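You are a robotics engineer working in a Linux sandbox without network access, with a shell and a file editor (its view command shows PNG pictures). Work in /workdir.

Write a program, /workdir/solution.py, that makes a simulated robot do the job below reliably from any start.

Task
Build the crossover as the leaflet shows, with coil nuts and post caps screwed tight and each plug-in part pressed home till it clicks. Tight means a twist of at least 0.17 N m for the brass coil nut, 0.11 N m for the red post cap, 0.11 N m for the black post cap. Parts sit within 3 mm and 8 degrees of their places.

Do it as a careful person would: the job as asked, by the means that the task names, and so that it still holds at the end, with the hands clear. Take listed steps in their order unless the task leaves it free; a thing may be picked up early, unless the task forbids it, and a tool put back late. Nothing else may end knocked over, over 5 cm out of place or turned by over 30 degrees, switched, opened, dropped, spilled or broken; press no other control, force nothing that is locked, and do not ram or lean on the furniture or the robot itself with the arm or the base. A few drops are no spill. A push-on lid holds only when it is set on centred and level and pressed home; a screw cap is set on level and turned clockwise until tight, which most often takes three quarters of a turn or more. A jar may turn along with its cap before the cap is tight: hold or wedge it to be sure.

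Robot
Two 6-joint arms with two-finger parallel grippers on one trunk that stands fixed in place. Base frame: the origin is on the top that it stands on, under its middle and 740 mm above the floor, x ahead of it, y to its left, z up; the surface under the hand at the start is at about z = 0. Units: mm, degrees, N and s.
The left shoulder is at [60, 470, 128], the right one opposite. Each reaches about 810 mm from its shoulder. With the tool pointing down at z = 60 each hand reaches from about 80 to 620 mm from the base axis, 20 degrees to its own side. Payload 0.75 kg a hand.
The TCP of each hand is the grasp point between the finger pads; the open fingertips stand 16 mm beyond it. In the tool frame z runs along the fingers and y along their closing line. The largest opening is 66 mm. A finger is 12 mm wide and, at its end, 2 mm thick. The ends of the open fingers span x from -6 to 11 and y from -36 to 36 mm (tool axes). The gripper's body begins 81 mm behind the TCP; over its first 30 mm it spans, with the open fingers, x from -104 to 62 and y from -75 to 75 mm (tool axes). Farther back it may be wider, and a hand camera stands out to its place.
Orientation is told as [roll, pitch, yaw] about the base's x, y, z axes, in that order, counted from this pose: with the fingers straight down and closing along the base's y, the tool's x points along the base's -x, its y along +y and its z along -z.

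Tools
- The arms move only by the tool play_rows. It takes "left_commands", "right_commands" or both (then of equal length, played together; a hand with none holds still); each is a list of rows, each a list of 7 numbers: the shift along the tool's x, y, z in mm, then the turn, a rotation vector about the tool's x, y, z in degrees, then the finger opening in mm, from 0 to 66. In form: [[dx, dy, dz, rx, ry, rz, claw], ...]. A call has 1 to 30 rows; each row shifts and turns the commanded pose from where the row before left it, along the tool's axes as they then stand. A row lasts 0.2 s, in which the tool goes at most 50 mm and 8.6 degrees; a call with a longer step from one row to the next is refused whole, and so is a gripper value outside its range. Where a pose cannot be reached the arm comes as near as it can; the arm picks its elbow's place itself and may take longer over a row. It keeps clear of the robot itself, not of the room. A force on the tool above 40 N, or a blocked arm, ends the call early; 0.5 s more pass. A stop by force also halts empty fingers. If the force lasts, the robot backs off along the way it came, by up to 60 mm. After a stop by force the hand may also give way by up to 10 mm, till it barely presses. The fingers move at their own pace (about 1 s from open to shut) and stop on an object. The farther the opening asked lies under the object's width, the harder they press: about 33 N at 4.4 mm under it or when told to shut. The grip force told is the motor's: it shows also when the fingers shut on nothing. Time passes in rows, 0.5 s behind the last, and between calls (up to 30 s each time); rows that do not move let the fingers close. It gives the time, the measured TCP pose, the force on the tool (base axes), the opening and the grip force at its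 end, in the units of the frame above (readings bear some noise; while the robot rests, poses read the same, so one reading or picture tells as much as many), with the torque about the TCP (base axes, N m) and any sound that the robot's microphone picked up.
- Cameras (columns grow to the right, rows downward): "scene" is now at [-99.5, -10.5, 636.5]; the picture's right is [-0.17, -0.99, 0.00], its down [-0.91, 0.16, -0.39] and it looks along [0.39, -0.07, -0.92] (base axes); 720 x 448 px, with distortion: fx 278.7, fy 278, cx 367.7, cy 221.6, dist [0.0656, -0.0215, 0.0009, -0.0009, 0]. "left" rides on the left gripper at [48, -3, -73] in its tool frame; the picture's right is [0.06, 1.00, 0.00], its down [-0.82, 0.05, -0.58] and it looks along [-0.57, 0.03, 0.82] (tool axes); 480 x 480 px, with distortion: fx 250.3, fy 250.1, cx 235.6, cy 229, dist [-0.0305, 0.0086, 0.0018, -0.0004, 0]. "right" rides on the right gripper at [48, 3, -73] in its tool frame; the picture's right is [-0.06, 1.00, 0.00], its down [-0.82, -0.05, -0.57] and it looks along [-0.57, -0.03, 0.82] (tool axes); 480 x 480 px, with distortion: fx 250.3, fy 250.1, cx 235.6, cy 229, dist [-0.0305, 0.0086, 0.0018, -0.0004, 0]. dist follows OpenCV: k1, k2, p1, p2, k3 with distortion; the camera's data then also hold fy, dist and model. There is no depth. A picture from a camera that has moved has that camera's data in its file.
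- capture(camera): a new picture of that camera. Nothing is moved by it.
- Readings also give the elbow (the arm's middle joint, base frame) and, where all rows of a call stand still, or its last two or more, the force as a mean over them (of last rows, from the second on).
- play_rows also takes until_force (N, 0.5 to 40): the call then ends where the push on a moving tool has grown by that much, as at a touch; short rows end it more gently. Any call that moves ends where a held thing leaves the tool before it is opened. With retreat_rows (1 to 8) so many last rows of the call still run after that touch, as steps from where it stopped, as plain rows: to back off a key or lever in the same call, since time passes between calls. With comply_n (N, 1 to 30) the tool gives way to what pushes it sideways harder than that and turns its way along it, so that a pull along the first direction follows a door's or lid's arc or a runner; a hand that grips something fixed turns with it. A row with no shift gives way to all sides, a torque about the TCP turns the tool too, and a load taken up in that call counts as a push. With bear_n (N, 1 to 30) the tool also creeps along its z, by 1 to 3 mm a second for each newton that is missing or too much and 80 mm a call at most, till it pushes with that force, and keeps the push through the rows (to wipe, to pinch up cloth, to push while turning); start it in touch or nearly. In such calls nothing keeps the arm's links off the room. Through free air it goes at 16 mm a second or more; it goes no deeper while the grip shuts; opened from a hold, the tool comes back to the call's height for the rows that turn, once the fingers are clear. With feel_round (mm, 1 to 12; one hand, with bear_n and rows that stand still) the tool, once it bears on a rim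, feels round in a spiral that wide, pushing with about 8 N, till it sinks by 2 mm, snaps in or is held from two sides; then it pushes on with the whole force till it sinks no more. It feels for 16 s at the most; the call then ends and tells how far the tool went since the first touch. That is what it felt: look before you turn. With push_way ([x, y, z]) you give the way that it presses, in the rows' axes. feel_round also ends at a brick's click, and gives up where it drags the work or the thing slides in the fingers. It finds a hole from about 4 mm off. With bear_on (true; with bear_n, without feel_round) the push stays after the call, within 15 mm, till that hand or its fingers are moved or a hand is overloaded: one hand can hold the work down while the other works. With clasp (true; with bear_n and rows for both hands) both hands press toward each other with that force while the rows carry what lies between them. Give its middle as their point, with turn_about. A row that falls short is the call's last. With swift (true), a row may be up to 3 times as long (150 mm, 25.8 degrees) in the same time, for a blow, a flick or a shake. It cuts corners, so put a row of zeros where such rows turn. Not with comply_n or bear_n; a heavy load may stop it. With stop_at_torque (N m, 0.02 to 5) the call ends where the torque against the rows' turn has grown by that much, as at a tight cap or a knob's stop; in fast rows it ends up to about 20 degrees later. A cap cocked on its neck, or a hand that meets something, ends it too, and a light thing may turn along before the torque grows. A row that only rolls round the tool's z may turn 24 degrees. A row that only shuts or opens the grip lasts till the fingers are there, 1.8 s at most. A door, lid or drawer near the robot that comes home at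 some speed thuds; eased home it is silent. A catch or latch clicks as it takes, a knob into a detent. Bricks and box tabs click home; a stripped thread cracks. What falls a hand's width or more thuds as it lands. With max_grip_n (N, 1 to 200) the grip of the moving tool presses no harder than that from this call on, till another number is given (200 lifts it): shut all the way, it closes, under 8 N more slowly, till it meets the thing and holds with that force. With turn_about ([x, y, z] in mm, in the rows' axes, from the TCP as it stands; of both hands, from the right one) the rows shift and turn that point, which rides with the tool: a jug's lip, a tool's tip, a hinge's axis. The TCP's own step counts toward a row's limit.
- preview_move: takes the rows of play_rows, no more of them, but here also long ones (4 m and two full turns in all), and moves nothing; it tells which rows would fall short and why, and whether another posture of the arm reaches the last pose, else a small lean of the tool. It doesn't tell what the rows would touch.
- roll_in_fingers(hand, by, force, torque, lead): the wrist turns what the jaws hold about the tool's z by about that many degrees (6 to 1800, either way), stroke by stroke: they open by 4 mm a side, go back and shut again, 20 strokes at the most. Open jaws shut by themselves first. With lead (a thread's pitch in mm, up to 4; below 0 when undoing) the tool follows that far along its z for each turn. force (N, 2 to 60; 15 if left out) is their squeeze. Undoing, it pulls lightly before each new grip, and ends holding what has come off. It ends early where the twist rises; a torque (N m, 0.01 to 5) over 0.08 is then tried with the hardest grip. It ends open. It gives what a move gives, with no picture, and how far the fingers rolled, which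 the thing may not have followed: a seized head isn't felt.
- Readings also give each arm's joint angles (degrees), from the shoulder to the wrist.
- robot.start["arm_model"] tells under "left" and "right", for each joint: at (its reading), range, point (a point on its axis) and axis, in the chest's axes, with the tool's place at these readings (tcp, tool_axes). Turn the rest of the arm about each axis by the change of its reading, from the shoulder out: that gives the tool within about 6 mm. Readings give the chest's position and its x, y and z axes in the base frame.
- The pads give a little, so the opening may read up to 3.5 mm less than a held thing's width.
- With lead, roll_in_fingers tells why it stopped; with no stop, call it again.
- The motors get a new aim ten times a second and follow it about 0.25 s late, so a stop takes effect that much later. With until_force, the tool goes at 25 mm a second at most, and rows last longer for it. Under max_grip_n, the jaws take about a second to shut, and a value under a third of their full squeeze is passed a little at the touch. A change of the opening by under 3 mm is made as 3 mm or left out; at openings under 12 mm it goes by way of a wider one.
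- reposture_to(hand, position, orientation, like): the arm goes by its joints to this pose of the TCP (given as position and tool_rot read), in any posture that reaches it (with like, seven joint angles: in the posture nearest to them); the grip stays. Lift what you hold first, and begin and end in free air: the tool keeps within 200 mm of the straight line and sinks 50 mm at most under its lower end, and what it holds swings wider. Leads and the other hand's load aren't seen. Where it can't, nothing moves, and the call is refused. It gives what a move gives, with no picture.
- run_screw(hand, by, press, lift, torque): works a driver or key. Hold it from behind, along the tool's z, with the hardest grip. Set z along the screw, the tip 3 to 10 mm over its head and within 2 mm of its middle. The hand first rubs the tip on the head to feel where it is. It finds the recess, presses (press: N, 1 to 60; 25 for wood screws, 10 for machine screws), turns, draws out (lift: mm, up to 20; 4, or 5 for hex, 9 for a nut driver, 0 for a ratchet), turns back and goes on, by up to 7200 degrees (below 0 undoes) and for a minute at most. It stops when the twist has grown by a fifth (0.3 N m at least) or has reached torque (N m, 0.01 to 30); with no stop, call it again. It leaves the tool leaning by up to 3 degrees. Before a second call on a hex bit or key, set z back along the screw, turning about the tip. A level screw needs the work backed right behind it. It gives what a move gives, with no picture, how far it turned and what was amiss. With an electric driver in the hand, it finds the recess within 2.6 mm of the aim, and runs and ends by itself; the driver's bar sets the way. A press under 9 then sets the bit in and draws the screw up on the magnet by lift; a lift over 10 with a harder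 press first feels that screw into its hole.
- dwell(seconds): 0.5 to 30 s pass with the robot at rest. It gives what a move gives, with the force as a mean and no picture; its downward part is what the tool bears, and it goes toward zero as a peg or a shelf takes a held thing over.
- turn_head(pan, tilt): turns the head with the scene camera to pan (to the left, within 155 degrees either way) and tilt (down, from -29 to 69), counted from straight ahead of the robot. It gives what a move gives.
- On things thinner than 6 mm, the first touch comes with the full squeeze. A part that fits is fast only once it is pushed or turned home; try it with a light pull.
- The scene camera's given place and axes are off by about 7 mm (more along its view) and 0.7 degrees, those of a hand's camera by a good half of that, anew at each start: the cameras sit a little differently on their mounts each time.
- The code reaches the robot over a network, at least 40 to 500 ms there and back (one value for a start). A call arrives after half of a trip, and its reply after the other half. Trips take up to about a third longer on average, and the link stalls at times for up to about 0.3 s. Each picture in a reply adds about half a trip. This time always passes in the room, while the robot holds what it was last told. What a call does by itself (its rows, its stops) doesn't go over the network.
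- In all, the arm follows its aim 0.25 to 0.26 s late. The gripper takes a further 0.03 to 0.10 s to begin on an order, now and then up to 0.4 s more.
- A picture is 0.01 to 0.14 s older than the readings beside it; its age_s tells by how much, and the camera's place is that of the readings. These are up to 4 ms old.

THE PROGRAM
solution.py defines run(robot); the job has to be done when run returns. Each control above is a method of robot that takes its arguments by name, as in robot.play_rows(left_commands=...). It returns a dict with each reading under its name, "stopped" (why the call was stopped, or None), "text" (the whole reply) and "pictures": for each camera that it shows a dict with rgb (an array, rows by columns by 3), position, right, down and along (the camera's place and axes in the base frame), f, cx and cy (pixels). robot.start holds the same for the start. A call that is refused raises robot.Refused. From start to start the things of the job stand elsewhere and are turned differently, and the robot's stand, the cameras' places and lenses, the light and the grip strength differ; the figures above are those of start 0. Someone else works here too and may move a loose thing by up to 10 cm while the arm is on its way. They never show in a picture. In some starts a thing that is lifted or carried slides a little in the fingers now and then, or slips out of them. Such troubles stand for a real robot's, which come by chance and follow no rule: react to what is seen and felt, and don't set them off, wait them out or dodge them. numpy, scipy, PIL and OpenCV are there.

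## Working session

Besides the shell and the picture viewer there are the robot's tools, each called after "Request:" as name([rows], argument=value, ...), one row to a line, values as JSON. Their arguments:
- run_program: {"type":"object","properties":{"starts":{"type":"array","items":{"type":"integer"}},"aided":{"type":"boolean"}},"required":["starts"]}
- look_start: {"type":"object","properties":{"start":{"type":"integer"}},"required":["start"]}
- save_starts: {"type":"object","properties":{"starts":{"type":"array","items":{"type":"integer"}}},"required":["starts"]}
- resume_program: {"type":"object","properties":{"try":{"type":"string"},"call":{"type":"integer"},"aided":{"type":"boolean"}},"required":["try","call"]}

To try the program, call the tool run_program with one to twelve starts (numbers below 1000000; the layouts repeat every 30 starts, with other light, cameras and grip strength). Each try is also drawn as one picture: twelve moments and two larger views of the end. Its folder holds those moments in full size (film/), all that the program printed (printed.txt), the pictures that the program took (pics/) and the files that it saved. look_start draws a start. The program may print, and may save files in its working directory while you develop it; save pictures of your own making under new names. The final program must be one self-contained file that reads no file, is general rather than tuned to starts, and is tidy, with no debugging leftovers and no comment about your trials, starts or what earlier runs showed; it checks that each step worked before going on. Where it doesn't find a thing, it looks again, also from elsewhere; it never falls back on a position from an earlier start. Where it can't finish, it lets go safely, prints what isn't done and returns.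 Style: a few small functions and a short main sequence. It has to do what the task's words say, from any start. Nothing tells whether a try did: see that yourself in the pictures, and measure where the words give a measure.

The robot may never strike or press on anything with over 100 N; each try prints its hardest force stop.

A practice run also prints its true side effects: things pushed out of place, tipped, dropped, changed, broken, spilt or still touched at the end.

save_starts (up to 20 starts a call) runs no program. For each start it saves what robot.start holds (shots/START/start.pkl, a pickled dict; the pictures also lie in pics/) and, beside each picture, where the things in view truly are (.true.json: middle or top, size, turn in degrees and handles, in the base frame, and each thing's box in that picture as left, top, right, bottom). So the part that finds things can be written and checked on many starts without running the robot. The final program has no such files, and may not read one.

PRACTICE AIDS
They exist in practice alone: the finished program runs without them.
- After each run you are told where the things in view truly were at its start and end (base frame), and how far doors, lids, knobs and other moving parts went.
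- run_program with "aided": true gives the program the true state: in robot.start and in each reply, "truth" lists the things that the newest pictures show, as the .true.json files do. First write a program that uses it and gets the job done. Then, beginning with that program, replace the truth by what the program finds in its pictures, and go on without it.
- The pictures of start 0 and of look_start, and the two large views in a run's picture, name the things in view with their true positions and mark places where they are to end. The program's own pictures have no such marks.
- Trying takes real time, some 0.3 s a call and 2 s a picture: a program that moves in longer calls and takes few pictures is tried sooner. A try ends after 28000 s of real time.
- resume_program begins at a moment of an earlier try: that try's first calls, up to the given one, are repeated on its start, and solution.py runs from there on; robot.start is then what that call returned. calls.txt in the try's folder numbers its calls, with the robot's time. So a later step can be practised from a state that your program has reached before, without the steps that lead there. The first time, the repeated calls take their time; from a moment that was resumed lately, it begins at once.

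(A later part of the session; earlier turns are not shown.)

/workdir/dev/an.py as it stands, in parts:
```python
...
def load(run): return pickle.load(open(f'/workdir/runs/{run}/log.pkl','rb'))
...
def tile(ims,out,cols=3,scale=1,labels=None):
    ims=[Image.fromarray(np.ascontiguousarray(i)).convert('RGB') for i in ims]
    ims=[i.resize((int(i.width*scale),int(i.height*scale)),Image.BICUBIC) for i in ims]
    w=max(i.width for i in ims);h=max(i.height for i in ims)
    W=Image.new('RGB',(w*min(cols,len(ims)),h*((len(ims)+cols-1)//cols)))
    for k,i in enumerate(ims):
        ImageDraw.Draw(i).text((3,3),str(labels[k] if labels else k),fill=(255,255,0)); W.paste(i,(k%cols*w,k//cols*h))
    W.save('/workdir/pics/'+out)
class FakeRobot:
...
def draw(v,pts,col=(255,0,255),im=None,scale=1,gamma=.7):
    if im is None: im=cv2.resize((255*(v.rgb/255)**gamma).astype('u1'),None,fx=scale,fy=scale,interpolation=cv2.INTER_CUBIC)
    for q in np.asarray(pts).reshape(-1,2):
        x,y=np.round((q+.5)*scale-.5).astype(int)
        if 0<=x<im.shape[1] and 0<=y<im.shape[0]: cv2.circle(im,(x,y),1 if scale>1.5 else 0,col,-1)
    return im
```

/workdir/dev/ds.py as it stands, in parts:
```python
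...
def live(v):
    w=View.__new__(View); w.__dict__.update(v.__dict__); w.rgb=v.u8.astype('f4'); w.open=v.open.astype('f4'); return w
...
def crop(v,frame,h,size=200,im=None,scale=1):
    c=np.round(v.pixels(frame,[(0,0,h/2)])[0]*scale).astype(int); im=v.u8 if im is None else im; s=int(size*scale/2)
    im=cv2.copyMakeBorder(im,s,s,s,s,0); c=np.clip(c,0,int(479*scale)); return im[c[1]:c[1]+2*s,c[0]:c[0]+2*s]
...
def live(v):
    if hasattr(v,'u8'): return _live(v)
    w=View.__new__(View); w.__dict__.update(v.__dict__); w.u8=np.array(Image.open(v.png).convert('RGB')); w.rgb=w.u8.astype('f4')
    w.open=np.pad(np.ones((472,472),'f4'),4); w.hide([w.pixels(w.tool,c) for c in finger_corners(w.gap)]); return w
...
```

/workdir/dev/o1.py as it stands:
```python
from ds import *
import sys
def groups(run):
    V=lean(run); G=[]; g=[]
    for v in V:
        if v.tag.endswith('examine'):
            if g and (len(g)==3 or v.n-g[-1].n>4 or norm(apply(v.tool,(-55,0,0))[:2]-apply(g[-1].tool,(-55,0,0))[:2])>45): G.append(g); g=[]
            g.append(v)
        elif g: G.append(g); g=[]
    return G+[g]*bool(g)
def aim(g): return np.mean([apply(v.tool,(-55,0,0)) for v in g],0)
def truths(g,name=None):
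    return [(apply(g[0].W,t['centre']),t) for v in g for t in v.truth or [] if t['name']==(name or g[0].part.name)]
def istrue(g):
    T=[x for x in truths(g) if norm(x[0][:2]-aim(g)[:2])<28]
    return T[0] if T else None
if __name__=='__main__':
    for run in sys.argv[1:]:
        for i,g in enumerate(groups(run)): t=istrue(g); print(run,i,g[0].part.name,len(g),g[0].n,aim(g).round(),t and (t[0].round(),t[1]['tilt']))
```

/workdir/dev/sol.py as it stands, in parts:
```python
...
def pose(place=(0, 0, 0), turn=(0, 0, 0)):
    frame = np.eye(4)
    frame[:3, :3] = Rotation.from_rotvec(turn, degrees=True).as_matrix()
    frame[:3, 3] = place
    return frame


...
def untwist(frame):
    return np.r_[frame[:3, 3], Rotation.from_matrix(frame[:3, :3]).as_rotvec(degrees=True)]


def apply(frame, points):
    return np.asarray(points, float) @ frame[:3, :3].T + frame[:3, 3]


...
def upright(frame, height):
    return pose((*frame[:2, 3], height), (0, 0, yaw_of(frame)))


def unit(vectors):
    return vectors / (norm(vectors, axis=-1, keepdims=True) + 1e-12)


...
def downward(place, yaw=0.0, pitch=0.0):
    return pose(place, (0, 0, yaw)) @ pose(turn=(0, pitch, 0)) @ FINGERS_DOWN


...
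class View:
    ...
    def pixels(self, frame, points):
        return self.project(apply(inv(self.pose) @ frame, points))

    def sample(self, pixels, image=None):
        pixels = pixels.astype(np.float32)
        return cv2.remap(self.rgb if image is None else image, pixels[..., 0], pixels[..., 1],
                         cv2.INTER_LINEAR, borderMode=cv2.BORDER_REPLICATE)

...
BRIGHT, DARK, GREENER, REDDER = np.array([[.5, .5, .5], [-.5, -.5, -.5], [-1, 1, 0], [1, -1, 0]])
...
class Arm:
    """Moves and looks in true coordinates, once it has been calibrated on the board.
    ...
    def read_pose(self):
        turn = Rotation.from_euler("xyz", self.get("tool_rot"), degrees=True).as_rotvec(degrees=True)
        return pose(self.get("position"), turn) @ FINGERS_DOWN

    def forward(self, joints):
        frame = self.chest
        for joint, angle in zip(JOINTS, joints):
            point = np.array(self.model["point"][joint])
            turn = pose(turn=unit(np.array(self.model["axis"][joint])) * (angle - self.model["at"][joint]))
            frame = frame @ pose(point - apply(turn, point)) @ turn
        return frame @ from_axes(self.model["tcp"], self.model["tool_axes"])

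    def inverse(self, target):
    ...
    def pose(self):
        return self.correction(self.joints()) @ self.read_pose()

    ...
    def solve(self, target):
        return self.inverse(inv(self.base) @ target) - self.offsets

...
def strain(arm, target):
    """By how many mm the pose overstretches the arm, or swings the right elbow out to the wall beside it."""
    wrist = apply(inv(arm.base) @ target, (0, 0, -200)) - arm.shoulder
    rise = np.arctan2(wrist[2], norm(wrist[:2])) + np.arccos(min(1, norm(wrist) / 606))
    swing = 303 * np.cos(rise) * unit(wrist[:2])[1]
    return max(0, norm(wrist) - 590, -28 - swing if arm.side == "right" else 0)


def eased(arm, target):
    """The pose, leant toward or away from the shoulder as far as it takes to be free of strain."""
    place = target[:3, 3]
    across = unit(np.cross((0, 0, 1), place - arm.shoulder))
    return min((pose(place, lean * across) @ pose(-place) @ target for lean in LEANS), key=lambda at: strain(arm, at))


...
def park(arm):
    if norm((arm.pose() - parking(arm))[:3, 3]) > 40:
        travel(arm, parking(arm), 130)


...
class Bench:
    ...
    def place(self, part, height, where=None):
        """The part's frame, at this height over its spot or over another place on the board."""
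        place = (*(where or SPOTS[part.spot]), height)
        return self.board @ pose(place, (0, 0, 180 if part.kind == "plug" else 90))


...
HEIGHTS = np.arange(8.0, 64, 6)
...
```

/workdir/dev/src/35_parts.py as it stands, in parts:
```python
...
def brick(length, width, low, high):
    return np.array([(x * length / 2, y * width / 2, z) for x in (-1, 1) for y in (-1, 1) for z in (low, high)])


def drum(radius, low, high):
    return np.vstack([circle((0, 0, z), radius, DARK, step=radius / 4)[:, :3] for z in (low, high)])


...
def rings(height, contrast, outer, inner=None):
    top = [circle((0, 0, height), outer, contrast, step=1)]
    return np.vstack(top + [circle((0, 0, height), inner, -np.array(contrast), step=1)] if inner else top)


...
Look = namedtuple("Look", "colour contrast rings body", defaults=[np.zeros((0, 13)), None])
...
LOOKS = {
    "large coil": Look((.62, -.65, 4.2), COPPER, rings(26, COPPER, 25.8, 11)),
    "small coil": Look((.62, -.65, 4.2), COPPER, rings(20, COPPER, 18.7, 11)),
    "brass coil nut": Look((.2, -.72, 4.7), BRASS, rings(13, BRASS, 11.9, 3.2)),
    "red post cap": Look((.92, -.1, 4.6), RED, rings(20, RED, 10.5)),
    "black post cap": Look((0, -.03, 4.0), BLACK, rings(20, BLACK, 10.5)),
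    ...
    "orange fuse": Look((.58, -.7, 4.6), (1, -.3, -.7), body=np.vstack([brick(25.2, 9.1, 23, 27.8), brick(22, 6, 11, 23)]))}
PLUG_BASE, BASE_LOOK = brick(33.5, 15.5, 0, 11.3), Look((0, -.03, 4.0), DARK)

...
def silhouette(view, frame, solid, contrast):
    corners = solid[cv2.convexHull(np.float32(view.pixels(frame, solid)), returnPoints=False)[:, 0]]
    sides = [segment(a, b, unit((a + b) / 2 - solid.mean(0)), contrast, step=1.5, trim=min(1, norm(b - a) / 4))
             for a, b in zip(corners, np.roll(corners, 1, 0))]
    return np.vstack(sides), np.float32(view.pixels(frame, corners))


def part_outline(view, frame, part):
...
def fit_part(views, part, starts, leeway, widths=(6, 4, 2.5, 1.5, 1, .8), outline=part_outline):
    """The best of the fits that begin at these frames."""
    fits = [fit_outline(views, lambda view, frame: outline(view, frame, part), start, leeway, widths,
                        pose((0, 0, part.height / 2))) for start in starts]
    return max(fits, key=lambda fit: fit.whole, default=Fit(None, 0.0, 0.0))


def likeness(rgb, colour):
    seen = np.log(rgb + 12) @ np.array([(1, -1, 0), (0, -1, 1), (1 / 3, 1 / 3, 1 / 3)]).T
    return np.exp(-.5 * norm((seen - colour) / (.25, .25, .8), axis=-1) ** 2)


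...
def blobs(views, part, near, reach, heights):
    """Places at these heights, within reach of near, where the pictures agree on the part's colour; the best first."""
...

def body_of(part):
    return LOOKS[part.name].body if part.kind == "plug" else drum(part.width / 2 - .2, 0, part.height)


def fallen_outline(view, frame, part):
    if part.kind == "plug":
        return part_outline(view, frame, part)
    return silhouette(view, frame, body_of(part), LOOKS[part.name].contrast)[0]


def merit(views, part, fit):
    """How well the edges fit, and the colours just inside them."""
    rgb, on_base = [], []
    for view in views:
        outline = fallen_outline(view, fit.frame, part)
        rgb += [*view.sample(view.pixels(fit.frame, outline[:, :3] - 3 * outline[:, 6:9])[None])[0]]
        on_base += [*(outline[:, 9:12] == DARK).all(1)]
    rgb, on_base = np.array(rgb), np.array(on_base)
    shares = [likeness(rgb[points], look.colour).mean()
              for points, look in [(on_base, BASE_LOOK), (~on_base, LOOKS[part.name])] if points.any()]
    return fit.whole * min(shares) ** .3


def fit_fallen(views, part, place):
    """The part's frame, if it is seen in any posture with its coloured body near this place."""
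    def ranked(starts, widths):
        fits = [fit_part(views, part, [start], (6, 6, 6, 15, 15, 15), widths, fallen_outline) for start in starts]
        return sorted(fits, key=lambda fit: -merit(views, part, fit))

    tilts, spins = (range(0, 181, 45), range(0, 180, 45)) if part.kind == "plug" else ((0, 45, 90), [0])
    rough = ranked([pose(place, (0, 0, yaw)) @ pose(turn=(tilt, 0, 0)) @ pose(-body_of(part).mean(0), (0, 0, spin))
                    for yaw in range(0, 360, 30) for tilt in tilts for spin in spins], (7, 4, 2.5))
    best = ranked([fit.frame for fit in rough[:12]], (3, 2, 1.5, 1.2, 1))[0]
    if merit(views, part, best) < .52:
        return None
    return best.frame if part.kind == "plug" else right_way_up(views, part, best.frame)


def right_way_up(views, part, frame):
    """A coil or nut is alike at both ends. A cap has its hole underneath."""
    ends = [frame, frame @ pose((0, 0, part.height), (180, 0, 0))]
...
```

```bash
cd /workdir/dev; cp -r src src_v5; cat build.sh; cat > xprev.py <<'E'
def _run(robot):
    left,right=Arm(robot,'left'),Arm(robot,'right'); park(right); park(left); raw=robot._r
    def prev(arm,target,n):
        joints, goal = arm.inverse(arm.read_pose()), arm.solve(target); goal[5]=(goal[5]+180)%360-180
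        F=[arm.aim]+[arm.forward(j) for j in np.linspace(joints,goal,n+1)[1:]]
        return raw.preview_move(**{arm.side+'_commands':[[*map(float,untwist(inv(a)@b)),66.] for a,b in zip(F,F[1:])]})
    r=prev(left,downward((300,100,100)),4); print({k:v for k,v in r.items() if k not in('truth','pictures')})
    r=prev(left,downward((130,-50,100),-90),4); print({k:v for k,v in r.items() if k not in('truth','pictures')})
    for z in (45,100):
      for y in (-70,0,70,140):
        for x in (130,160,190,220):
            row=[]
            for yaw in (-180,-135,-90,-45,0,45,90,135):
                try:
                    t=prev(left,eased(left,downward((x,y,z),yaw)),6)['text']; row.append('ok ' if 'short' not in t else 'bod' if 'body' in t else 'jnt' if 'joint' in t else 'str')
                except Trouble: row.append('---')
            print(z,x,y,' '.join(row))
    for y in (-65,-5):
      for lean in range(-30,31,10):
        for z in (45,110):
            try: print('F1',y,lean,z,'%.0f'%strain(left,downward((188,y,z),-90,lean)),prev(left,downward((188,y,z),-90,lean),6)['text'][:200])
            except Trouble as t: print(t)
E
./build.sh xprev.py
```

```text
#!/bin/bash
# build.sh            -> final program;  build.sh exp.py -> program + experiment (its run() wins)
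cd /workdir/dev; cat src/*.py > /workdir/solution.py
if [ -n "$1" ]; then cat logwrap.py "$@" >> /workdir/solution.py; fi
cat src/*.py > sol.py
python3 -m py_compile /workdir/solution.py && rm -rf /workdir/__pycache__
```

Request:
run_program(starts=[145], aided=true)

```text
start 145: the program ran to its end; ended at 62 s after 282 calls; force stops 0; side effects: none; picture: runs/034_start145/film.png
truly, at the start (base frame, mm): large coil middle [319.0, 341.0, 18.0], turned -86.0 degrees; small coil middle [325.0, 253.0, 15.0], turned -86.0 degrees; brass coil nut middle [248.0, 334.0, 12.0], turned -86.0 degrees; brass coil nut middle [253.0, 254.0, 12.0], turned -86.0 degrees; blue plug-in capacitor middle [281.0, -275.0, 37.0], turned -90.0 degrees; red capacitor middle [157.0, -274.0, 32.0], turned -90.0 degrees; yellow capacitor middle [219.0, -275.0, 27.0], turned -90.0 degrees; white resistor middle [281.0, -195.0, 25.0], turned -90.0 degrees; green resistor middle [157.0, -194.0, 24.0], turned -90.0 degrees; orange fuse middle [219.0, -195.0, 27.0], turned -90.0 degrees; red post cap middle [193.0, 250.0, 15.0], turned -86.0 degrees; black post cap middle [188.0, 330.0, 15.0], turned -86.0 degrees; blue parts tray middle [262.0, 295.0, 7.0], turned -86.0 degrees; crossover board middle [240.0, 25.0, 29.0], turned -90.0 degrees; crossover leaflet middle [511.0, 28.0, 133.0], turned -90.0 degrees; grey parts tray middle [219.0, -235.0, 10.0], turned -90.0 degrees
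truly, at the end (base frame, mm): large coil middle [319.0, 341.0, 18.0], turned -86.0 degrees; small coil middle [325.0, 253.0, 15.0], turned -86.0 degrees; brass coil nut middle [248.0, 334.0, 12.0], turned -86.0 degrees; brass coil nut middle [253.0, 254.0, 12.0], turned -86.0 degrees; blue plug-in capacitor middle [281.0, -275.0, 37.0], turned -90.0 degrees; red capacitor middle [157.0, -274.0, 32.0], turned -90.0 degrees; yellow capacitor middle [219.0, -275.0, 27.0], turned -90.0 degrees; white resistor middle [281.0, -195.0, 25.0], turned -90.0 degrees; green resistor middle [157.0, -194.0, 24.0], turned -90.0 degrees; orange fuse middle [219.0, -195.0, 27.0], turned -90.0 degrees; red post cap middle [193.0, 250.0, 15.0], turned -86.0 degrees; black post cap middle [188.0, 330.0, 15.0], turned -86.0 degrees; blue parts tray middle [262.0, 295.0, 7.0], turned -86.0 degrees; grey parts tray middle [219.0, -235.0, 10.0], turned -90.0 degrees; red grille cloth middle [336.0, 507.0, 21.0], its own corners [[353.0, 596.0, 1.0], [417.0, 500.0, 1.0], [237.0, 453.0, 1.0], [267.0, 501.0, 37.0]], 23% lying open; crossover board middle [240.0, 25.0, 29.0], turned -90.0 degrees
```

```bash
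cd /workdir; grep -v '^$' runs/034_start145/printed.txt | cut -c1-420 | head -80
```

```text
{'stopped': None, 'text': 'every row is in reach', 'every row is in reach': ''}
{'stopped': None, 'text': "left hand would fall short: row 4 (row 4: the arm would meet the robot's body; short by 63.0 mm and 13.0 degrees; no clear posture reaches the last pose from here; it does with the tool turned by [-21.0, 21.0, -1.0] degrees about the base axes)", 'left hand would fall short': "row 4 (row 4: the arm would meet the robot's body; short by 63.0 mm and 13.0 degrees; no clear posture reaches the 
45 130 -70 bod bod bod bod bod bod bod bod
45 160 -70 bod bod bod bod bod bod bod bod
45 190 -70 ok  ok  ok  ok  ok  ok  ok  ok 
45 220 -70 ok  ok  ok  ok  ok  ok  ok  ok 
45 130 0 bod bod bod bod bod bod bod bod
45 160 0 bod bod bod bod bod bod bod bod
45 190 0 ok  ok  ok  ok  ok  ok  ok  ok 
45 220 0 ok  ok  ok  ok  ok  ok  ok  ok 
45 130 70 bod bod bod bod bod bod bod bod
45 160 70 ok  ok  ok  ok  ok  ok  ok  ok 
45 190 70 ok  ok  ok  ok  ok  ok  ok  ok 
45 220 70 ok  ok  ok  ok  ok  ok  ok  ok 
45 130 140 bod bod bod bod bod bod bod bod
45 160 140 ok  ok  ok  ok  ok  ok  ok  ok 
45 190 140 ok  ok  ok  ok  ok  ok  ok  ok 
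45 220 140 ok  ok  ok  ok  ok  ok  ok  ok 
100 130 -70 bod bod bod bod bod bod bod bod
100 160 -70 bod bod bod bod bod bod bod bod
100 190 -70 ok  ok  ok  ok  ok  ok  ok  ok 
100 220 -70 ok  ok  ok  ok  ok  ok  ok  ok 
100 130 0 bod bod bod bod bod bod bod bod
100 160 0 bod bod bod bod bod bod bod bod
100 190 0 ok  ok  ok  ok  ok  ok  ok  ok 
100 220 0 ok  ok  ok  ok  ok  ok  ok  ok 
100 130 70 bod bod bod bod bod bod bod bod
100 160 70 ok  ok  ok  ok  ok  ok  ok  ok 
100 190 70 ok  ok  ok  ok  ok  ok  ok  ok 
100 220 70 ok  ok  ok  ok  ok  ok  ok  ok 
100 130 140 bod bod bod bod bod bod bod bod
100 160 140 ok  ok  ok  ok  ok  ok  ok  ok 
100 190 140 ok  ok  ok  ok  ok  ok  ok  ok 
100 220 140 ok  ok  ok  ok  ok  ok  ok  ok 
F1 -65 -30 45 0 every row is in reach
F1 -65 -30 110 0 every row is in reach
F1 -65 -20 45 0 every row is in reach
F1 -65 -20 110 0 every row is in reach
F1 -65 -10 45 0 every row is in reach
F1 -65 -10 110 0 every row is in reach
F1 -65 0 45 0 every row is in reach
F1 -65 0 110 0 every row is in reach
F1 -65 10 45 5 left hand would fall short: row 6 (row 6: the arm would meet the robot's body; short by 8.0 mm and 2.0 degrees; no clear posture reaches the last pose from here; it does with the tool turned by [-15.0
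the left hand cannot reach [188. -65. 110.]
the left hand cannot reach [188. -65.  45.]
the left hand cannot reach [188. -65. 110.]
the left hand cannot reach [188. -65.  45.]
the left hand cannot reach [188. -65. 110.]
F1 -5 -30 45 0 every row is in reach
F1 -5 -30 110 0 every row is in reach
F1 -5 -20 45 0 every row is in reach
F1 -5 -20 110 0 every row is in reach
F1 -5 -10 45 0 every row is in reach
F1 -5 -10 110 0 every row is in reach
F1 -5 0 45 0 every row is in reach
F1 -5 0 110 0 every row is in reach
F1 -5 10 45 0 every row is in reach
F1 -5 10 110 0 every row is in reach
F1 -5 20 45 0 every row is in reach
F1 -5 20 110 0 every row is in reach
F1 -5 30 45 6 left hand would fall short: row 6 (row 6: the arm would meet the robot's body; short by 9.0 mm and 2.0 degrees; no clear posture reaches the last pose from here; it does with the tool turned by [-15.0
the left hand cannot reach [188.  -5. 110.]
```

```bash
cd /workdir/dev; cat > o3.py <<'E'
from ds import *
import os
for r in sorted(glob.glob('/workdir/runs/03[0-3]_*')+glob.glob('/workdir/runs/028_*')):
    r=os.path.basename(r); L=load(r); M=[e for e in L if e['kind']=='mark']
    if M: print(r,*[untwist(a['base'])[5].round(1) for a in M[0]['arms']],M[0]['world'][0][:2,3], [min(round(e['reply'][s+'_joint angles'][0]*-1) for e in L if 'reply' in e and s+'_joint angles' in e['reply']) for s in ('left','right')])
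E
python3 o3.py
```

```text
028_start33 -1.8 0.3 [234.3  -33.99] [-74, -72]
028_start35 0.6 0.8 [339.74  29.71] [-61, -64]
028_start38 -0.0 -0.4 [335.68 -38.32] [-64, -62]
028_start4 0.3 0.6 [239.98  16.36] [-74, -75]
028_start45 0.3 0.3 [240.28  22.86] [-73, -75]
028_start52 1.0 -0.1 [294.95 -83.86] [-72, -63]
030_start60 -0.2 1.8 [291.1  19.2] [-66, -67]
030_start64 0.4 0.6 [239.53  21.36] [-74, -75]
030_start65 0.4 0.9 [339.87  25.05] [-61, -64]
030_start68 -0.1 -0.4 [333.91 -44.35] [-64, -62]
031_start70 0.4 0.3 [294.36  28.21] [-66, -69]
031_start74 -0.5 0.3 [330.51 -17.21] [-63, -61]
031_start76 -0.7 0.5 [332.76  24.96] [-61, -63]
031_start85 0.1 0.0 [247.91  12.36] [-74, -74]
031_start87 -0.1 -0.8 [240.66   4.92] [-72, -75]
031_start89 0.2 -0.4 [293.22  19.64] [-67, -70]
032_start100 0.4 0.4 [296.55  33.49] [-74, -70]
032_start101 -0.2 1.0 [285.23  19.93] [-70, -68]
032_start103 0.5 -0.8 [292.38  27.39] [-73, -68]
032_start104 -0.5 0.2 [333.88 -22.56] [-63, -61]
032_start106 -0.5 0.5 [334.18  21.87] [-66, -63]
032_start107 -1.3 0.5 [273.39  15.25] [-68, -69]
033_start130 0.4 0.3 [293.56  25.8 ] [-70, -69]
033_start131 -0.2 1.0 [292.33  19.03] [-72, -67]
033_start133 0.4 -0.8 [294.57  22.19] [-65, -77]
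033_start134 -0.6 0.2 [333.58 -23.29] [-63, -62]
033_start136 -0.8 0.6 [329.5  16.8] [-61, -63]
033_start145 0.1 -0.0 [247.43  15.94] [-77, -73]
```

```bash
cd /workdir/dev; python3 - <<'E'
import re
p='src/35_parts.py'; s=open(p).read()
a=s.index('def body_of(part):'); 
s=s[:a]+'''def body_of(part):
    if part.kind == "plug":
        return LOOKS[part.name].body
    return drum(norm(LOOKS[part.name].rings[0, :2]), 2 * (part.kind == "coil"), part.height)


def fallen_outline(view, frame, part):
    """What is seen of the part from any side. A coil has a dark underside."""
    if part.kind == "plug":
        return part_outline(view, frame, part)
    look, eye = LOOKS[part.name], (inv(frame) @ view.pose)[2, 3]
    sides = silhouette(view, frame, body_of(part), look.contrast)[0]
    if eye > part.height:
        return np.vstack([sides[sides[:, 2] < part.height - .5], look.rings])
    if eye < 0:
        under = rings(0, DARK, part.width / 2) if part.kind == "coil" else look.rings * (np.arange(13) != 2)
        return np.vstack([sides[sides[:, 2] > 2.5], under])
    return sides


def merit(views, part, fit):
    """How well the edges fit, and the colours just inside them. Nothing reaches down through the table."""
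    if apply(fit.frame, np.vstack([body_of(part), PINS]) if part.kind == "plug" else body_of(part))[:, 2].min() < -3:
        return 0.0
    outlines = [fallen_outline(view, fit.frame, part) for view in views]
    rgb = np.vstack([view.sample(view.pixels(fit.frame, outline[:, :3] - 3 * outline[:, 6:9])[None])[0]
                     for view, outline in zip(views, outlines)])
    zones = [((np.vstack(outlines)[:, 9:12] == look.contrast).all(1), look) for look in (LOOKS[part.name], BASE_LOOK)]
    return fit.whole * min(likeness(rgb[zone], look.colour).mean() for zone, look in zones if zone.any()) ** .3


def fit_fallen(views, part, place):
    """The part's frame, if it is seen in any posture with its coloured body near this place."""
    def ranked(starts, widths):
        fits = [fit_part(views, part, [start], (6, 6, 6, 15, 15, 15), widths, fallen_outline) for start in starts]
        return sorted(fits, key=lambda fit: -merit(views, part, fit))

    spins, lifts = (range(0, 180, 45), [0]) if part.kind == "plug" else ([0], (-6, 6, 18))
    rough = ranked([pose(place + (0, 0, lift), (0, 0, yaw)) @ pose(turn=(tilt, 0, 0))
                    @ pose(-body_of(part).mean(0), (0, 0, spin))
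                    for yaw in range(0, 360, 30) for tilt in range(0, 181, 45) for spin in spins for lift in lifts],
                   (7, 4, 2.5))
    best = ranked([fit.frame for fit in rough[:12]], (3, 2, 1.5, 1.2, 1))[0]
    if merit(views, part, best) < .52:
        return None
    frame = right_way_up(views, part, best.frame) if part.kind == "thread" else best.frame
    return upright(frame, frame[2, 3]) if frame[2, 2] > .985 else frame


def right_way_up(views, part, frame):
    """A nut is alike at both ends. A cap has its hole underneath."""
    ends = [frame, frame @ pose((0, 0, part.height), (180, 0, 0))]
    if not part.closed:
        return max(ends, key=lambda end: end[2, 2])
    view, end = min(((view, end) for view in views for end in (0, 1)),
                    key=lambda pair: unit((inv(ends[pair[1]]) @ pair[0].pose)[:3, 3])[2])
    hole, face = (view.sample(view.pixels(ends[end], drum(radius, 0, 0))[None])[0].mean(1) for radius in (1.5, 7))
    return ends[end] if hole.min() < .7 * np.median(face) else ends[1 - end]


'''
s=s.replace('PLUG_BASE, BASE_LOOK = brick(33.5, 15.5, 0, 11.3), Look((0, -.03, 4.0), DARK)','PLUG_BASE, PINS, BASE_LOOK = brick(33.5, 15.5, 0, 11.3), brick(19, 0, -12, 0), Look((0, -.03, 4.0), DARK)')
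open(p,'w').write(s)
E
./build.sh xnone.py; cat > o4.py <<'E'
from o1 import *
import time
M=[0,0]; _m=sol.merit
def mm(v,p,f): r=_m(v,p,f); M[:]=r,f; return r
sol.merit=mm
kinds=sys.argv[1].split(',')
for run in sys.argv[2:]:
    seen=[]
    for i,g in enumerate(groups(run)):
        part=g[0].part; a=aim(g)
        if part.kind not in kinds or len(g)<2 or a[0]>g[0].board[0,3]+110 or any(n==part.name and norm(a-b)<12 for n,b in seen): continue
        seen.append((part.name,a)); W=[live(v) for v in g]; P=blobs(W,part,a,16,HEIGHTS)
        if not len(P): continue
        t0=time.time(); fr=fit_fallen(W,part,P[0]); t=istrue(g); f=M[1].frame if fr is None else fr
        print(run,i,part.name,'z0',P[0][2],'whole %.2f merit %.2f'%(M[1].whole,M[0]),*(['TRUE err',apply(f,(0,0,(part.height-(12 if part.kind=='plug' else 0))/2))-t[0],'tilt %.0f'%np.degrees(np.arccos(f[2,2])),t[1]['tilt']] if t else []),'%.0fs'%(time.time()-t0),flush=True)
E
(OMP_NUM_THREADS=1 python3 o4.py coil,thread $(cd ../runs; ls -d 033_*) > o1.txt 2>&1 &  OMP_NUM_THREADS=1 python3 o4.py coil,thread $(cd ../runs; ls -d 032_*) > o2.txt 2>&1; wait); cat o1.txt o2.txt
```

```text
033_start130 0 large coil z0 8.0 whole 0.43 merit 0.29 8s
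033_start130 1 large coil z0 44.0 whole 0.37 merit 0.18 9s
033_start130 2 large coil z0 32.0 whole 0.37 merit 0.18 9s
033_start130 3 large coil z0 50.0 whole 0.34 merit 0.17 9s
033_start130 4 large coil z0 38.0 whole 0.37 merit 0.19 9s
033_start130 6 large coil z0 8.0 whole 0.60 merit 0.51 TRUE err [-1.51  1.8   0.2 ] tilt 153 180 9s
033_start130 7 large coil z0 14.0 whole 0.41 merit 0.15 8s
033_start130 24 brass coil nut z0 14.0 whole 0.71 merit 0.63 TRUE err [-0.43 -0.46 -0.59] tilt 0 0 7s
033_start134 0 black post cap z0 32.0 whole 0.71 merit 0.65 TRUE err [ 0.52 -0.34  0.34] tilt 176 180 6s
033_start136 0 small coil z0 8.0 whole 0.44 merit 0.40 8s
033_start136 1 small coil z0 8.0 whole 0.84 merit 0.76 TRUE err [0.29 0.31 0.36] tilt 0 0 8s
033_start136 3 small coil z0 8.0 whole 0.84 merit 0.77 TRUE err [ 0.77 -0.07  0.01] tilt 0 0 8s
033_start145 0 red post cap z0 50.0 whole 0.64 merit 0.57 TRUE err [-0.88 -1.72 -0.05] tilt 0 0 4s
032_start100 0 red post cap z0 20.0 whole 0.73 merit 0.61 TRUE err [ 1.22 -1.72  1.16] tilt 0 0 6s
032_start100 1 red post cap z0 14.0 whole 0.73 merit 0.58 TRUE err [ 0.07 -0.04  2.25] tilt 93 90 6s
032_start101 0 black post cap z0 8.0 whole 0.75 merit 0.69 TRUE err [ 0.13 -1.08 -0.26] tilt 0 0 6s
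032_start103 0 black post cap z0 26.0 whole 0.72 merit 0.63 TRUE err [ 0.09 -0.38  0.84] tilt 91 90 6s
032_start104 0 red post cap z0 20.0 whole 0.72 merit 0.62 TRUE err [-0.97 -0.02  0.48] tilt 0 0 6s
/workdir/dev/o4.py:15: RuntimeWarning: invalid value encountered in arccos
  print(run,i,part.name,'z0',P[0][2],'whole %.2f merit %.2f'%(M[1].whole,M[0]),*(['TRUE err',apply(f,(0,0,(part.height-(12 if part.kind=='plug' else 0))/2))-t[0],'tilt %.0f'%np.degrees(np.arccos(f[2,2])),t[1]['tilt']] if t else []),'%.0fs'%(time.time()-t0),flush=True)
032_start106 0 red post cap z0 20.0 whole 0.77 merit 0.67 TRUE err [-0.52 -2.01 -0.16] tilt nan 0 6s
032_start106 1 red post cap z0 20.0 whole 0.74 merit 0.64 TRUE err [ 0.94 -1.16 -0.36] tilt 0 0 7s
032_start107 0 red post cap z0 20.0 whole 0.74 merit 0.66 TRUE err [-0.77 -1.61  0.23] tilt 0 0 7s
```

```bash
cd /workdir/dev; python3 - <<'E'
p='src/35_parts.py'; s=open(p).read()
old=s[s.index("    if eye < 0:\n        under"):s.index("    return sides\n")]
s=s.replace(old,'''    if eye < 0 and part.kind == "coil":
        return np.vstack([sides[sides[:, 2] > 2.5], rings(0, DARK, part.width / 2), rings(0, DARK, 3.2)])
    if eye < 0:
        return np.vstack([sides[sides[:, 2] > .5], look.rings - part.height * np.eye(13)[2]])
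''')
open(p,'w').write(s)
E
./build.sh xnone.py; (OMP_NUM_THREADS=1 python3 o4.py coil,plug $(cd ../runs; ls -d 033_*) > o1.txt 2>&1 &  OMP_NUM_THREADS=1 python3 o4.py plug $(cd ../runs; ls -d 032_*) > o2.txt 2>&1; wait); cat o1.txt o2.txt
```

```text
033_start130 0 large coil z0 8.0 whole 0.43 merit 0.28 9s
033_start130 1 large coil z0 44.0 whole 0.37 merit 0.18 10s
033_start130 2 large coil z0 32.0 whole 0.38 merit 0.19 11s
033_start130 3 large coil z0 50.0 whole 0.36 merit 0.18 10s
033_start130 4 large coil z0 38.0 whole 0.34 merit 0.18 10s
033_start130 6 large coil z0 8.0 whole 0.58 merit 0.49 TRUE err [-1.45  0.6   0.06] tilt 161 180 9s
033_start130 7 large coil z0 14.0 whole 0.41 merit 0.15 9s
033_start131 0 white resistor z0 14.0 whole 0.69 merit 0.63 TRUE err [-0.21 -0.11 -1.17] tilt 86 90 7s
033_start131 3 orange fuse z0 32.0 whole 0.73 merit 0.59 TRUE err [-0.22 -0.68 -0.4 ] tilt 72 73 7s
033_start133 0 yellow capacitor z0 32.0 whole 0.79 merit 0.65 TRUE err [-0.06 -0.25  1.38] tilt 87 89 10s
033_start134 1 red capacitor z0 38.0 whole 0.72 merit 0.59 TRUE err [-0.11 -0.29 -0.48] tilt 71 72 7s
033_start136 0 small coil z0 8.0 whole 0.44 merit 0.40 8s
033_start136 1 small coil z0 8.0 whole 0.84 merit 0.76 TRUE err [0.29 0.31 0.36] tilt 0 0 8s
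033_start136 3 small coil z0 8.0 whole 0.84 merit 0.77 TRUE err [ 0.77 -0.07  0.01] tilt 0 0 8s
033_start136 6 green resistor z0 26.0 whole 0.78 merit 0.72 TRUE err [-0.15 -0.98  0.09] tilt 90 90 10s
033_start145 3 orange fuse z0 32.0 whole 0.78 merit 0.69 TRUE err [-0.97 -0.56  0.95] tilt 88 90 7s
032_start100 2 green resistor z0 26.0 whole 0.46 merit 0.40 10s
032_start100 3 green resistor z0 32.0 whole 0.63 merit 0.57 TRUE err [-0.8   0.01  1.13] tilt 94 90 11s
032_start100 4 green resistor z0 20.0 whole 0.35 merit 0.29 11s
032_start100 10 green resistor z0 26.0 whole 0.48 merit 0.42 11s
032_start100 11 green resistor z0 38.0 whole 0.42 merit 0.32 10s
032_start100 12 green resistor z0 26.0 whole 0.41 merit 0.37 10s
032_start100 13 green resistor z0 26.0 whole 0.59 merit 0.49 10s
032_start100 14 green resistor z0 26.0 whole 0.36 merit 0.28 10s
032_start100 17 green resistor z0 50.0 whole 0.46 merit 0.30 11s
032_start100 20 green resistor z0 26.0 whole 0.41 merit 0.36 10s
032_start100 21 green resistor z0 20.0 whole 0.50 merit 0.29 10s
032_start101 1 orange fuse z0 32.0 whole 0.50 merit 0.42 7s
032_start101 3 orange fuse z0 20.0 whole 0.73 merit 0.66 TRUE err [-0.1  -0.07  0.45] tilt 69 72 7s
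032_start101 4 orange fuse z0 8.0 whole 0.55 merit 0.46 6s
032_start101 5 orange fuse z0 26.0 whole 0.55 merit 0.40 7s
032_start101 6 orange fuse z0 14.0 whole 0.43 merit 0.26 6s
032_start101 7 orange fuse z0 14.0 whole 0.42 merit 0.25 6s
032_start101 8 orange fuse z0 26.0 whole 0.43 merit 0.26 7s
032_start101 12 orange fuse z0 8.0 whole 0.47 merit 0.35 6s
032_start103 1 red capacitor z0 20.0 whole 0.39 merit 0.26 7s
032_start103 2 red capacitor z0 56.0 whole 0.84 merit 0.58 TRUE err [0.88 0.4  0.95] tilt 0 0 8s
032_start104 1 blue plug-in capacitor z0 32.0 whole 0.78 merit 0.71 TRUE err [-0.01 -0.68 -0.35] tilt 100 100 11s
032_start106 2 green resistor z0 26.0 whole 0.38 merit 0.32 10s
032_start106 3 green resistor z0 20.0 whole 0.39 merit 0.32 9s
032_start106 5 green resistor z0 26.0 whole 0.41 merit 0.28 10s
032_start106 12 green resistor z0 26.0 whole 0.49 merit 0.42 10s
032_start106 16 green resistor z0 20.0 whole 0.44 merit 0.39 10s
032_start106 17 green resistor z0 20.0 whole 0.58 merit 0.49 10s
032_start106 19 green resistor z0 38.0 whole 0.64 merit 0.61 TRUE err [-0.04 -0.13  0.67] tilt 105 109 11s
032_start106 21 green resistor z0 38.0 whole 0.42 merit 0.31 11s
032_start106 27 green resistor z0 26.0 whole 0.43 merit 0.28 11s
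032_start106 38 green resistor z0 26.0 whole 0.49 merit 0.24 11s
032_start106 39 green resistor z0 62.0 whole 0.49 merit 0.25 11s
032_start106 41 green resistor z0 26.0 whole 0.41 merit 0.31 11s
032_start107 1 blue plug-in capacitor z0 32.0 whole 0.70 merit 0.61 TRUE err [-0.2  -0.53  1.98] tilt 89 90 11s
```

```bash
cd /workdir/dev; cat > o2.py <<'E'
from o1 import *
ims=[];lab=[]
g=groups('033_start130')[6]; c,t=istrue(g); W=[live(v) for v in g]; part=g[0].part
f=fit_part(W,part,[pose(c+(0,0,13),(180,0,0))],(6,6,6,15,15,15),(7,4,2.5,2,1.5,1.2,1),fallen_outline); print(f.whole,merit(W,part,f),untwist(f.frame),c)
for w in W:
    ims.append(crop(w,pose(c),0,140,draw(w,w.pixels(f.frame,fallen_outline(w,f.frame,part)[:,:3]),scale=3,gamma=.6),3))
tile(ims,'t1.png',3,1)
E
python3 o2.py
```

```text
0.7851185995175258 0.6377717556895084 [273.39  50.78  47.84 177.67   3.17   2.17] [273.56  50.8   35.  ]
```

```bash
cd /workdir/dev; python3 - <<'E'
from ds import *
r=FakeRobot(0); m=r.start['arm_model']['left']
for k in m: print(k,np.array(m[k]))
for run in ['031_start85','031_start76','033_start136','033_start134']:
    L=load(run)
    for s in('left','right'):
        J=np.array([e['reply'][s+'_joint angles'] for e in L if 'reply' in e and s+'_joint angles' in e['reply']]); print(run,s,J.min(0),J.max(0))
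E
```

```text
at [51.27 13.81  0.   68.89  0.03 97.95 51.17]
range [[-175.  175.]
 [-104.   70.]
 [   0.    0.]
 [   2.  178.]
 [-175.  175.]
 [-105.  126.]
 [-175.  175.]]
point [[ 60.  470.  -48. ]
 [ 60.  470.    0. ]
 [ 60.  470.    0. ]
 [141.  369.  277.1]
 [265.1 214.3 302.6]
 [327.2 136.9 315.3]
 [326.4 137.8 210.5]]
axis [[ 0.    0.   -1.  ]
 [ 0.78  0.63  0.  ]
 [ 0.    0.    0.  ]
 [ 0.78  0.63  0.  ]
 [-0.62  0.77 -0.13]
 [ 0.78  0.63 -0.  ]
 [ 0.01 -0.01  1.  ]]
slides [False False False False False False False]
tcp [325.7 138.6 115.5]
tool_axes [[-1.    0.    0.01]
 [ 0.    1.    0.01]
 [-0.01  0.01 -1.  ]]
031_start85 left [  27.2  -26.4    0.    54.2   -5.2   41.9 -160.1] [ 74.   33.4   0.  151.3  17.  106.4 160. ]
031_start85 right [  38.6  -16.1    0.    37.8   -5.3   50.4 -160.2] [ 74.4  51.1   0.  142.1  16.7 110.1 159.8]
031_start76 left [  21.6  -15.8    0.    48.3   -7.1   46.8 -159.9] [ 60.8  40.5   0.  137.9  17.1 114.3 160.4]
031_start76 right [  21.   -16.1    0.    36.4   -7.4   48.3 -160.5] [ 63.3  51.3   0.  132.4  19.9 122.1 159.8]
033_start136 left [ 14.3 -16.3   0.   41.6  -7.2  57.2 -91.5] [ 61.2  43.2   0.  119.9  17.2 114.6 175.2]
033_start136 right [ 24.8 -16.1   0.   35.9  -7.6  53.5 -71.4] [ 63.2  50.1   0.  129.8  15.9 122.4  67.9]
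033_start134 left [  23.9  -16.1    0.    39.3   -7.    26.6 -160.2] [ 63.   49.7   0.  131.1 122.4 121.3 160.5]
033_start134 right [  16.8  -16.3    0.    38.2   -7.7   49.3 -148.9] [ 62.2  48.    0.  136.  123.5 114.7  65.2]
```

```bash
cd /workdir/dev; python3 - <<'E'
from ds import *
import os
for r in sorted(glob.glob('/workdir/runs/03[0-3]_*')+glob.glob('/workdir/runs/028_*')):
    run=os.path.basename(r); L=[e for e in load(run) if 'reply' in e and 'left_joint angles' in e['reply']]; o=[]
    for s in('left','right'):
        e=max(L,key=lambda e:e['reply'][s+'_joint angles'][5]); o+=[e['reply'][s+'_joint angles'][5],e['n'],e['stage'][-25:]]
    print(run,o)
E
```

```text
028_start33 [112.1, 14, '', 103.3, 27, '']
028_start35 [114.0, 14, '', 120.4, 27, '']
028_start38 [122.7, 14, '', 112.1, 27, '']
028_start4 [105.8, 2, '', 109.9, 27, '']
028_start45 [106.0, 2, '', 110.0, 27, '']
028_start52 [120.8, 14, '', 103.0, 27, '']
030_start60 [109.7, 14, '', 116.2, 27, '']
030_start64 [106.4, 2, '', 110.4, 27, '']
030_start65 [115.1, 14, '', 120.4, 27, '']
030_start68 [121.0, 14, '', 112.0, 27, '']
031_start70 [109.3, 14, '', 118.6, 27, '']
031_start74 [123.2, 14, '', 115.4, 27, '']
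031_start76 [114.3, 14, '', 122.1, 27, '']
031_start85 [106.4, 14, '', 110.1, 27, '']
031_start87 [106.6, 14, '', 108.3, 27, '']
031_start89 [110.5, 14, '', 116.5, 27, '']
032_start100 [108.7, 14, '', 120.3, 27, '']
032_start101 [109.2, 14, '', 115.6, 27, '']
032_start103 [108.8, 14, '', 118.0, 27, '']
032_start104 [120.8, 14, '', 114.5, 27, '']
032_start106 [114.6, 14, '', 121.4, 27, '']
032_start107 [108.8, 14, '', 113.1, 27, '']
033_start130 [109.2, 14, '', 118.1, 27, '']
033_start131 [110.3, 14, '', 116.0, 27, '']
033_start133 [110.9, 14, '', 117.7, 27, '']
033_start134 [121.3, 14, '', 114.7, 27, '']
033_start136 [114.6, 14, '', 122.4, 27, '']
033_start145 [106.2, 2, '', 110.8, 27, '']
```

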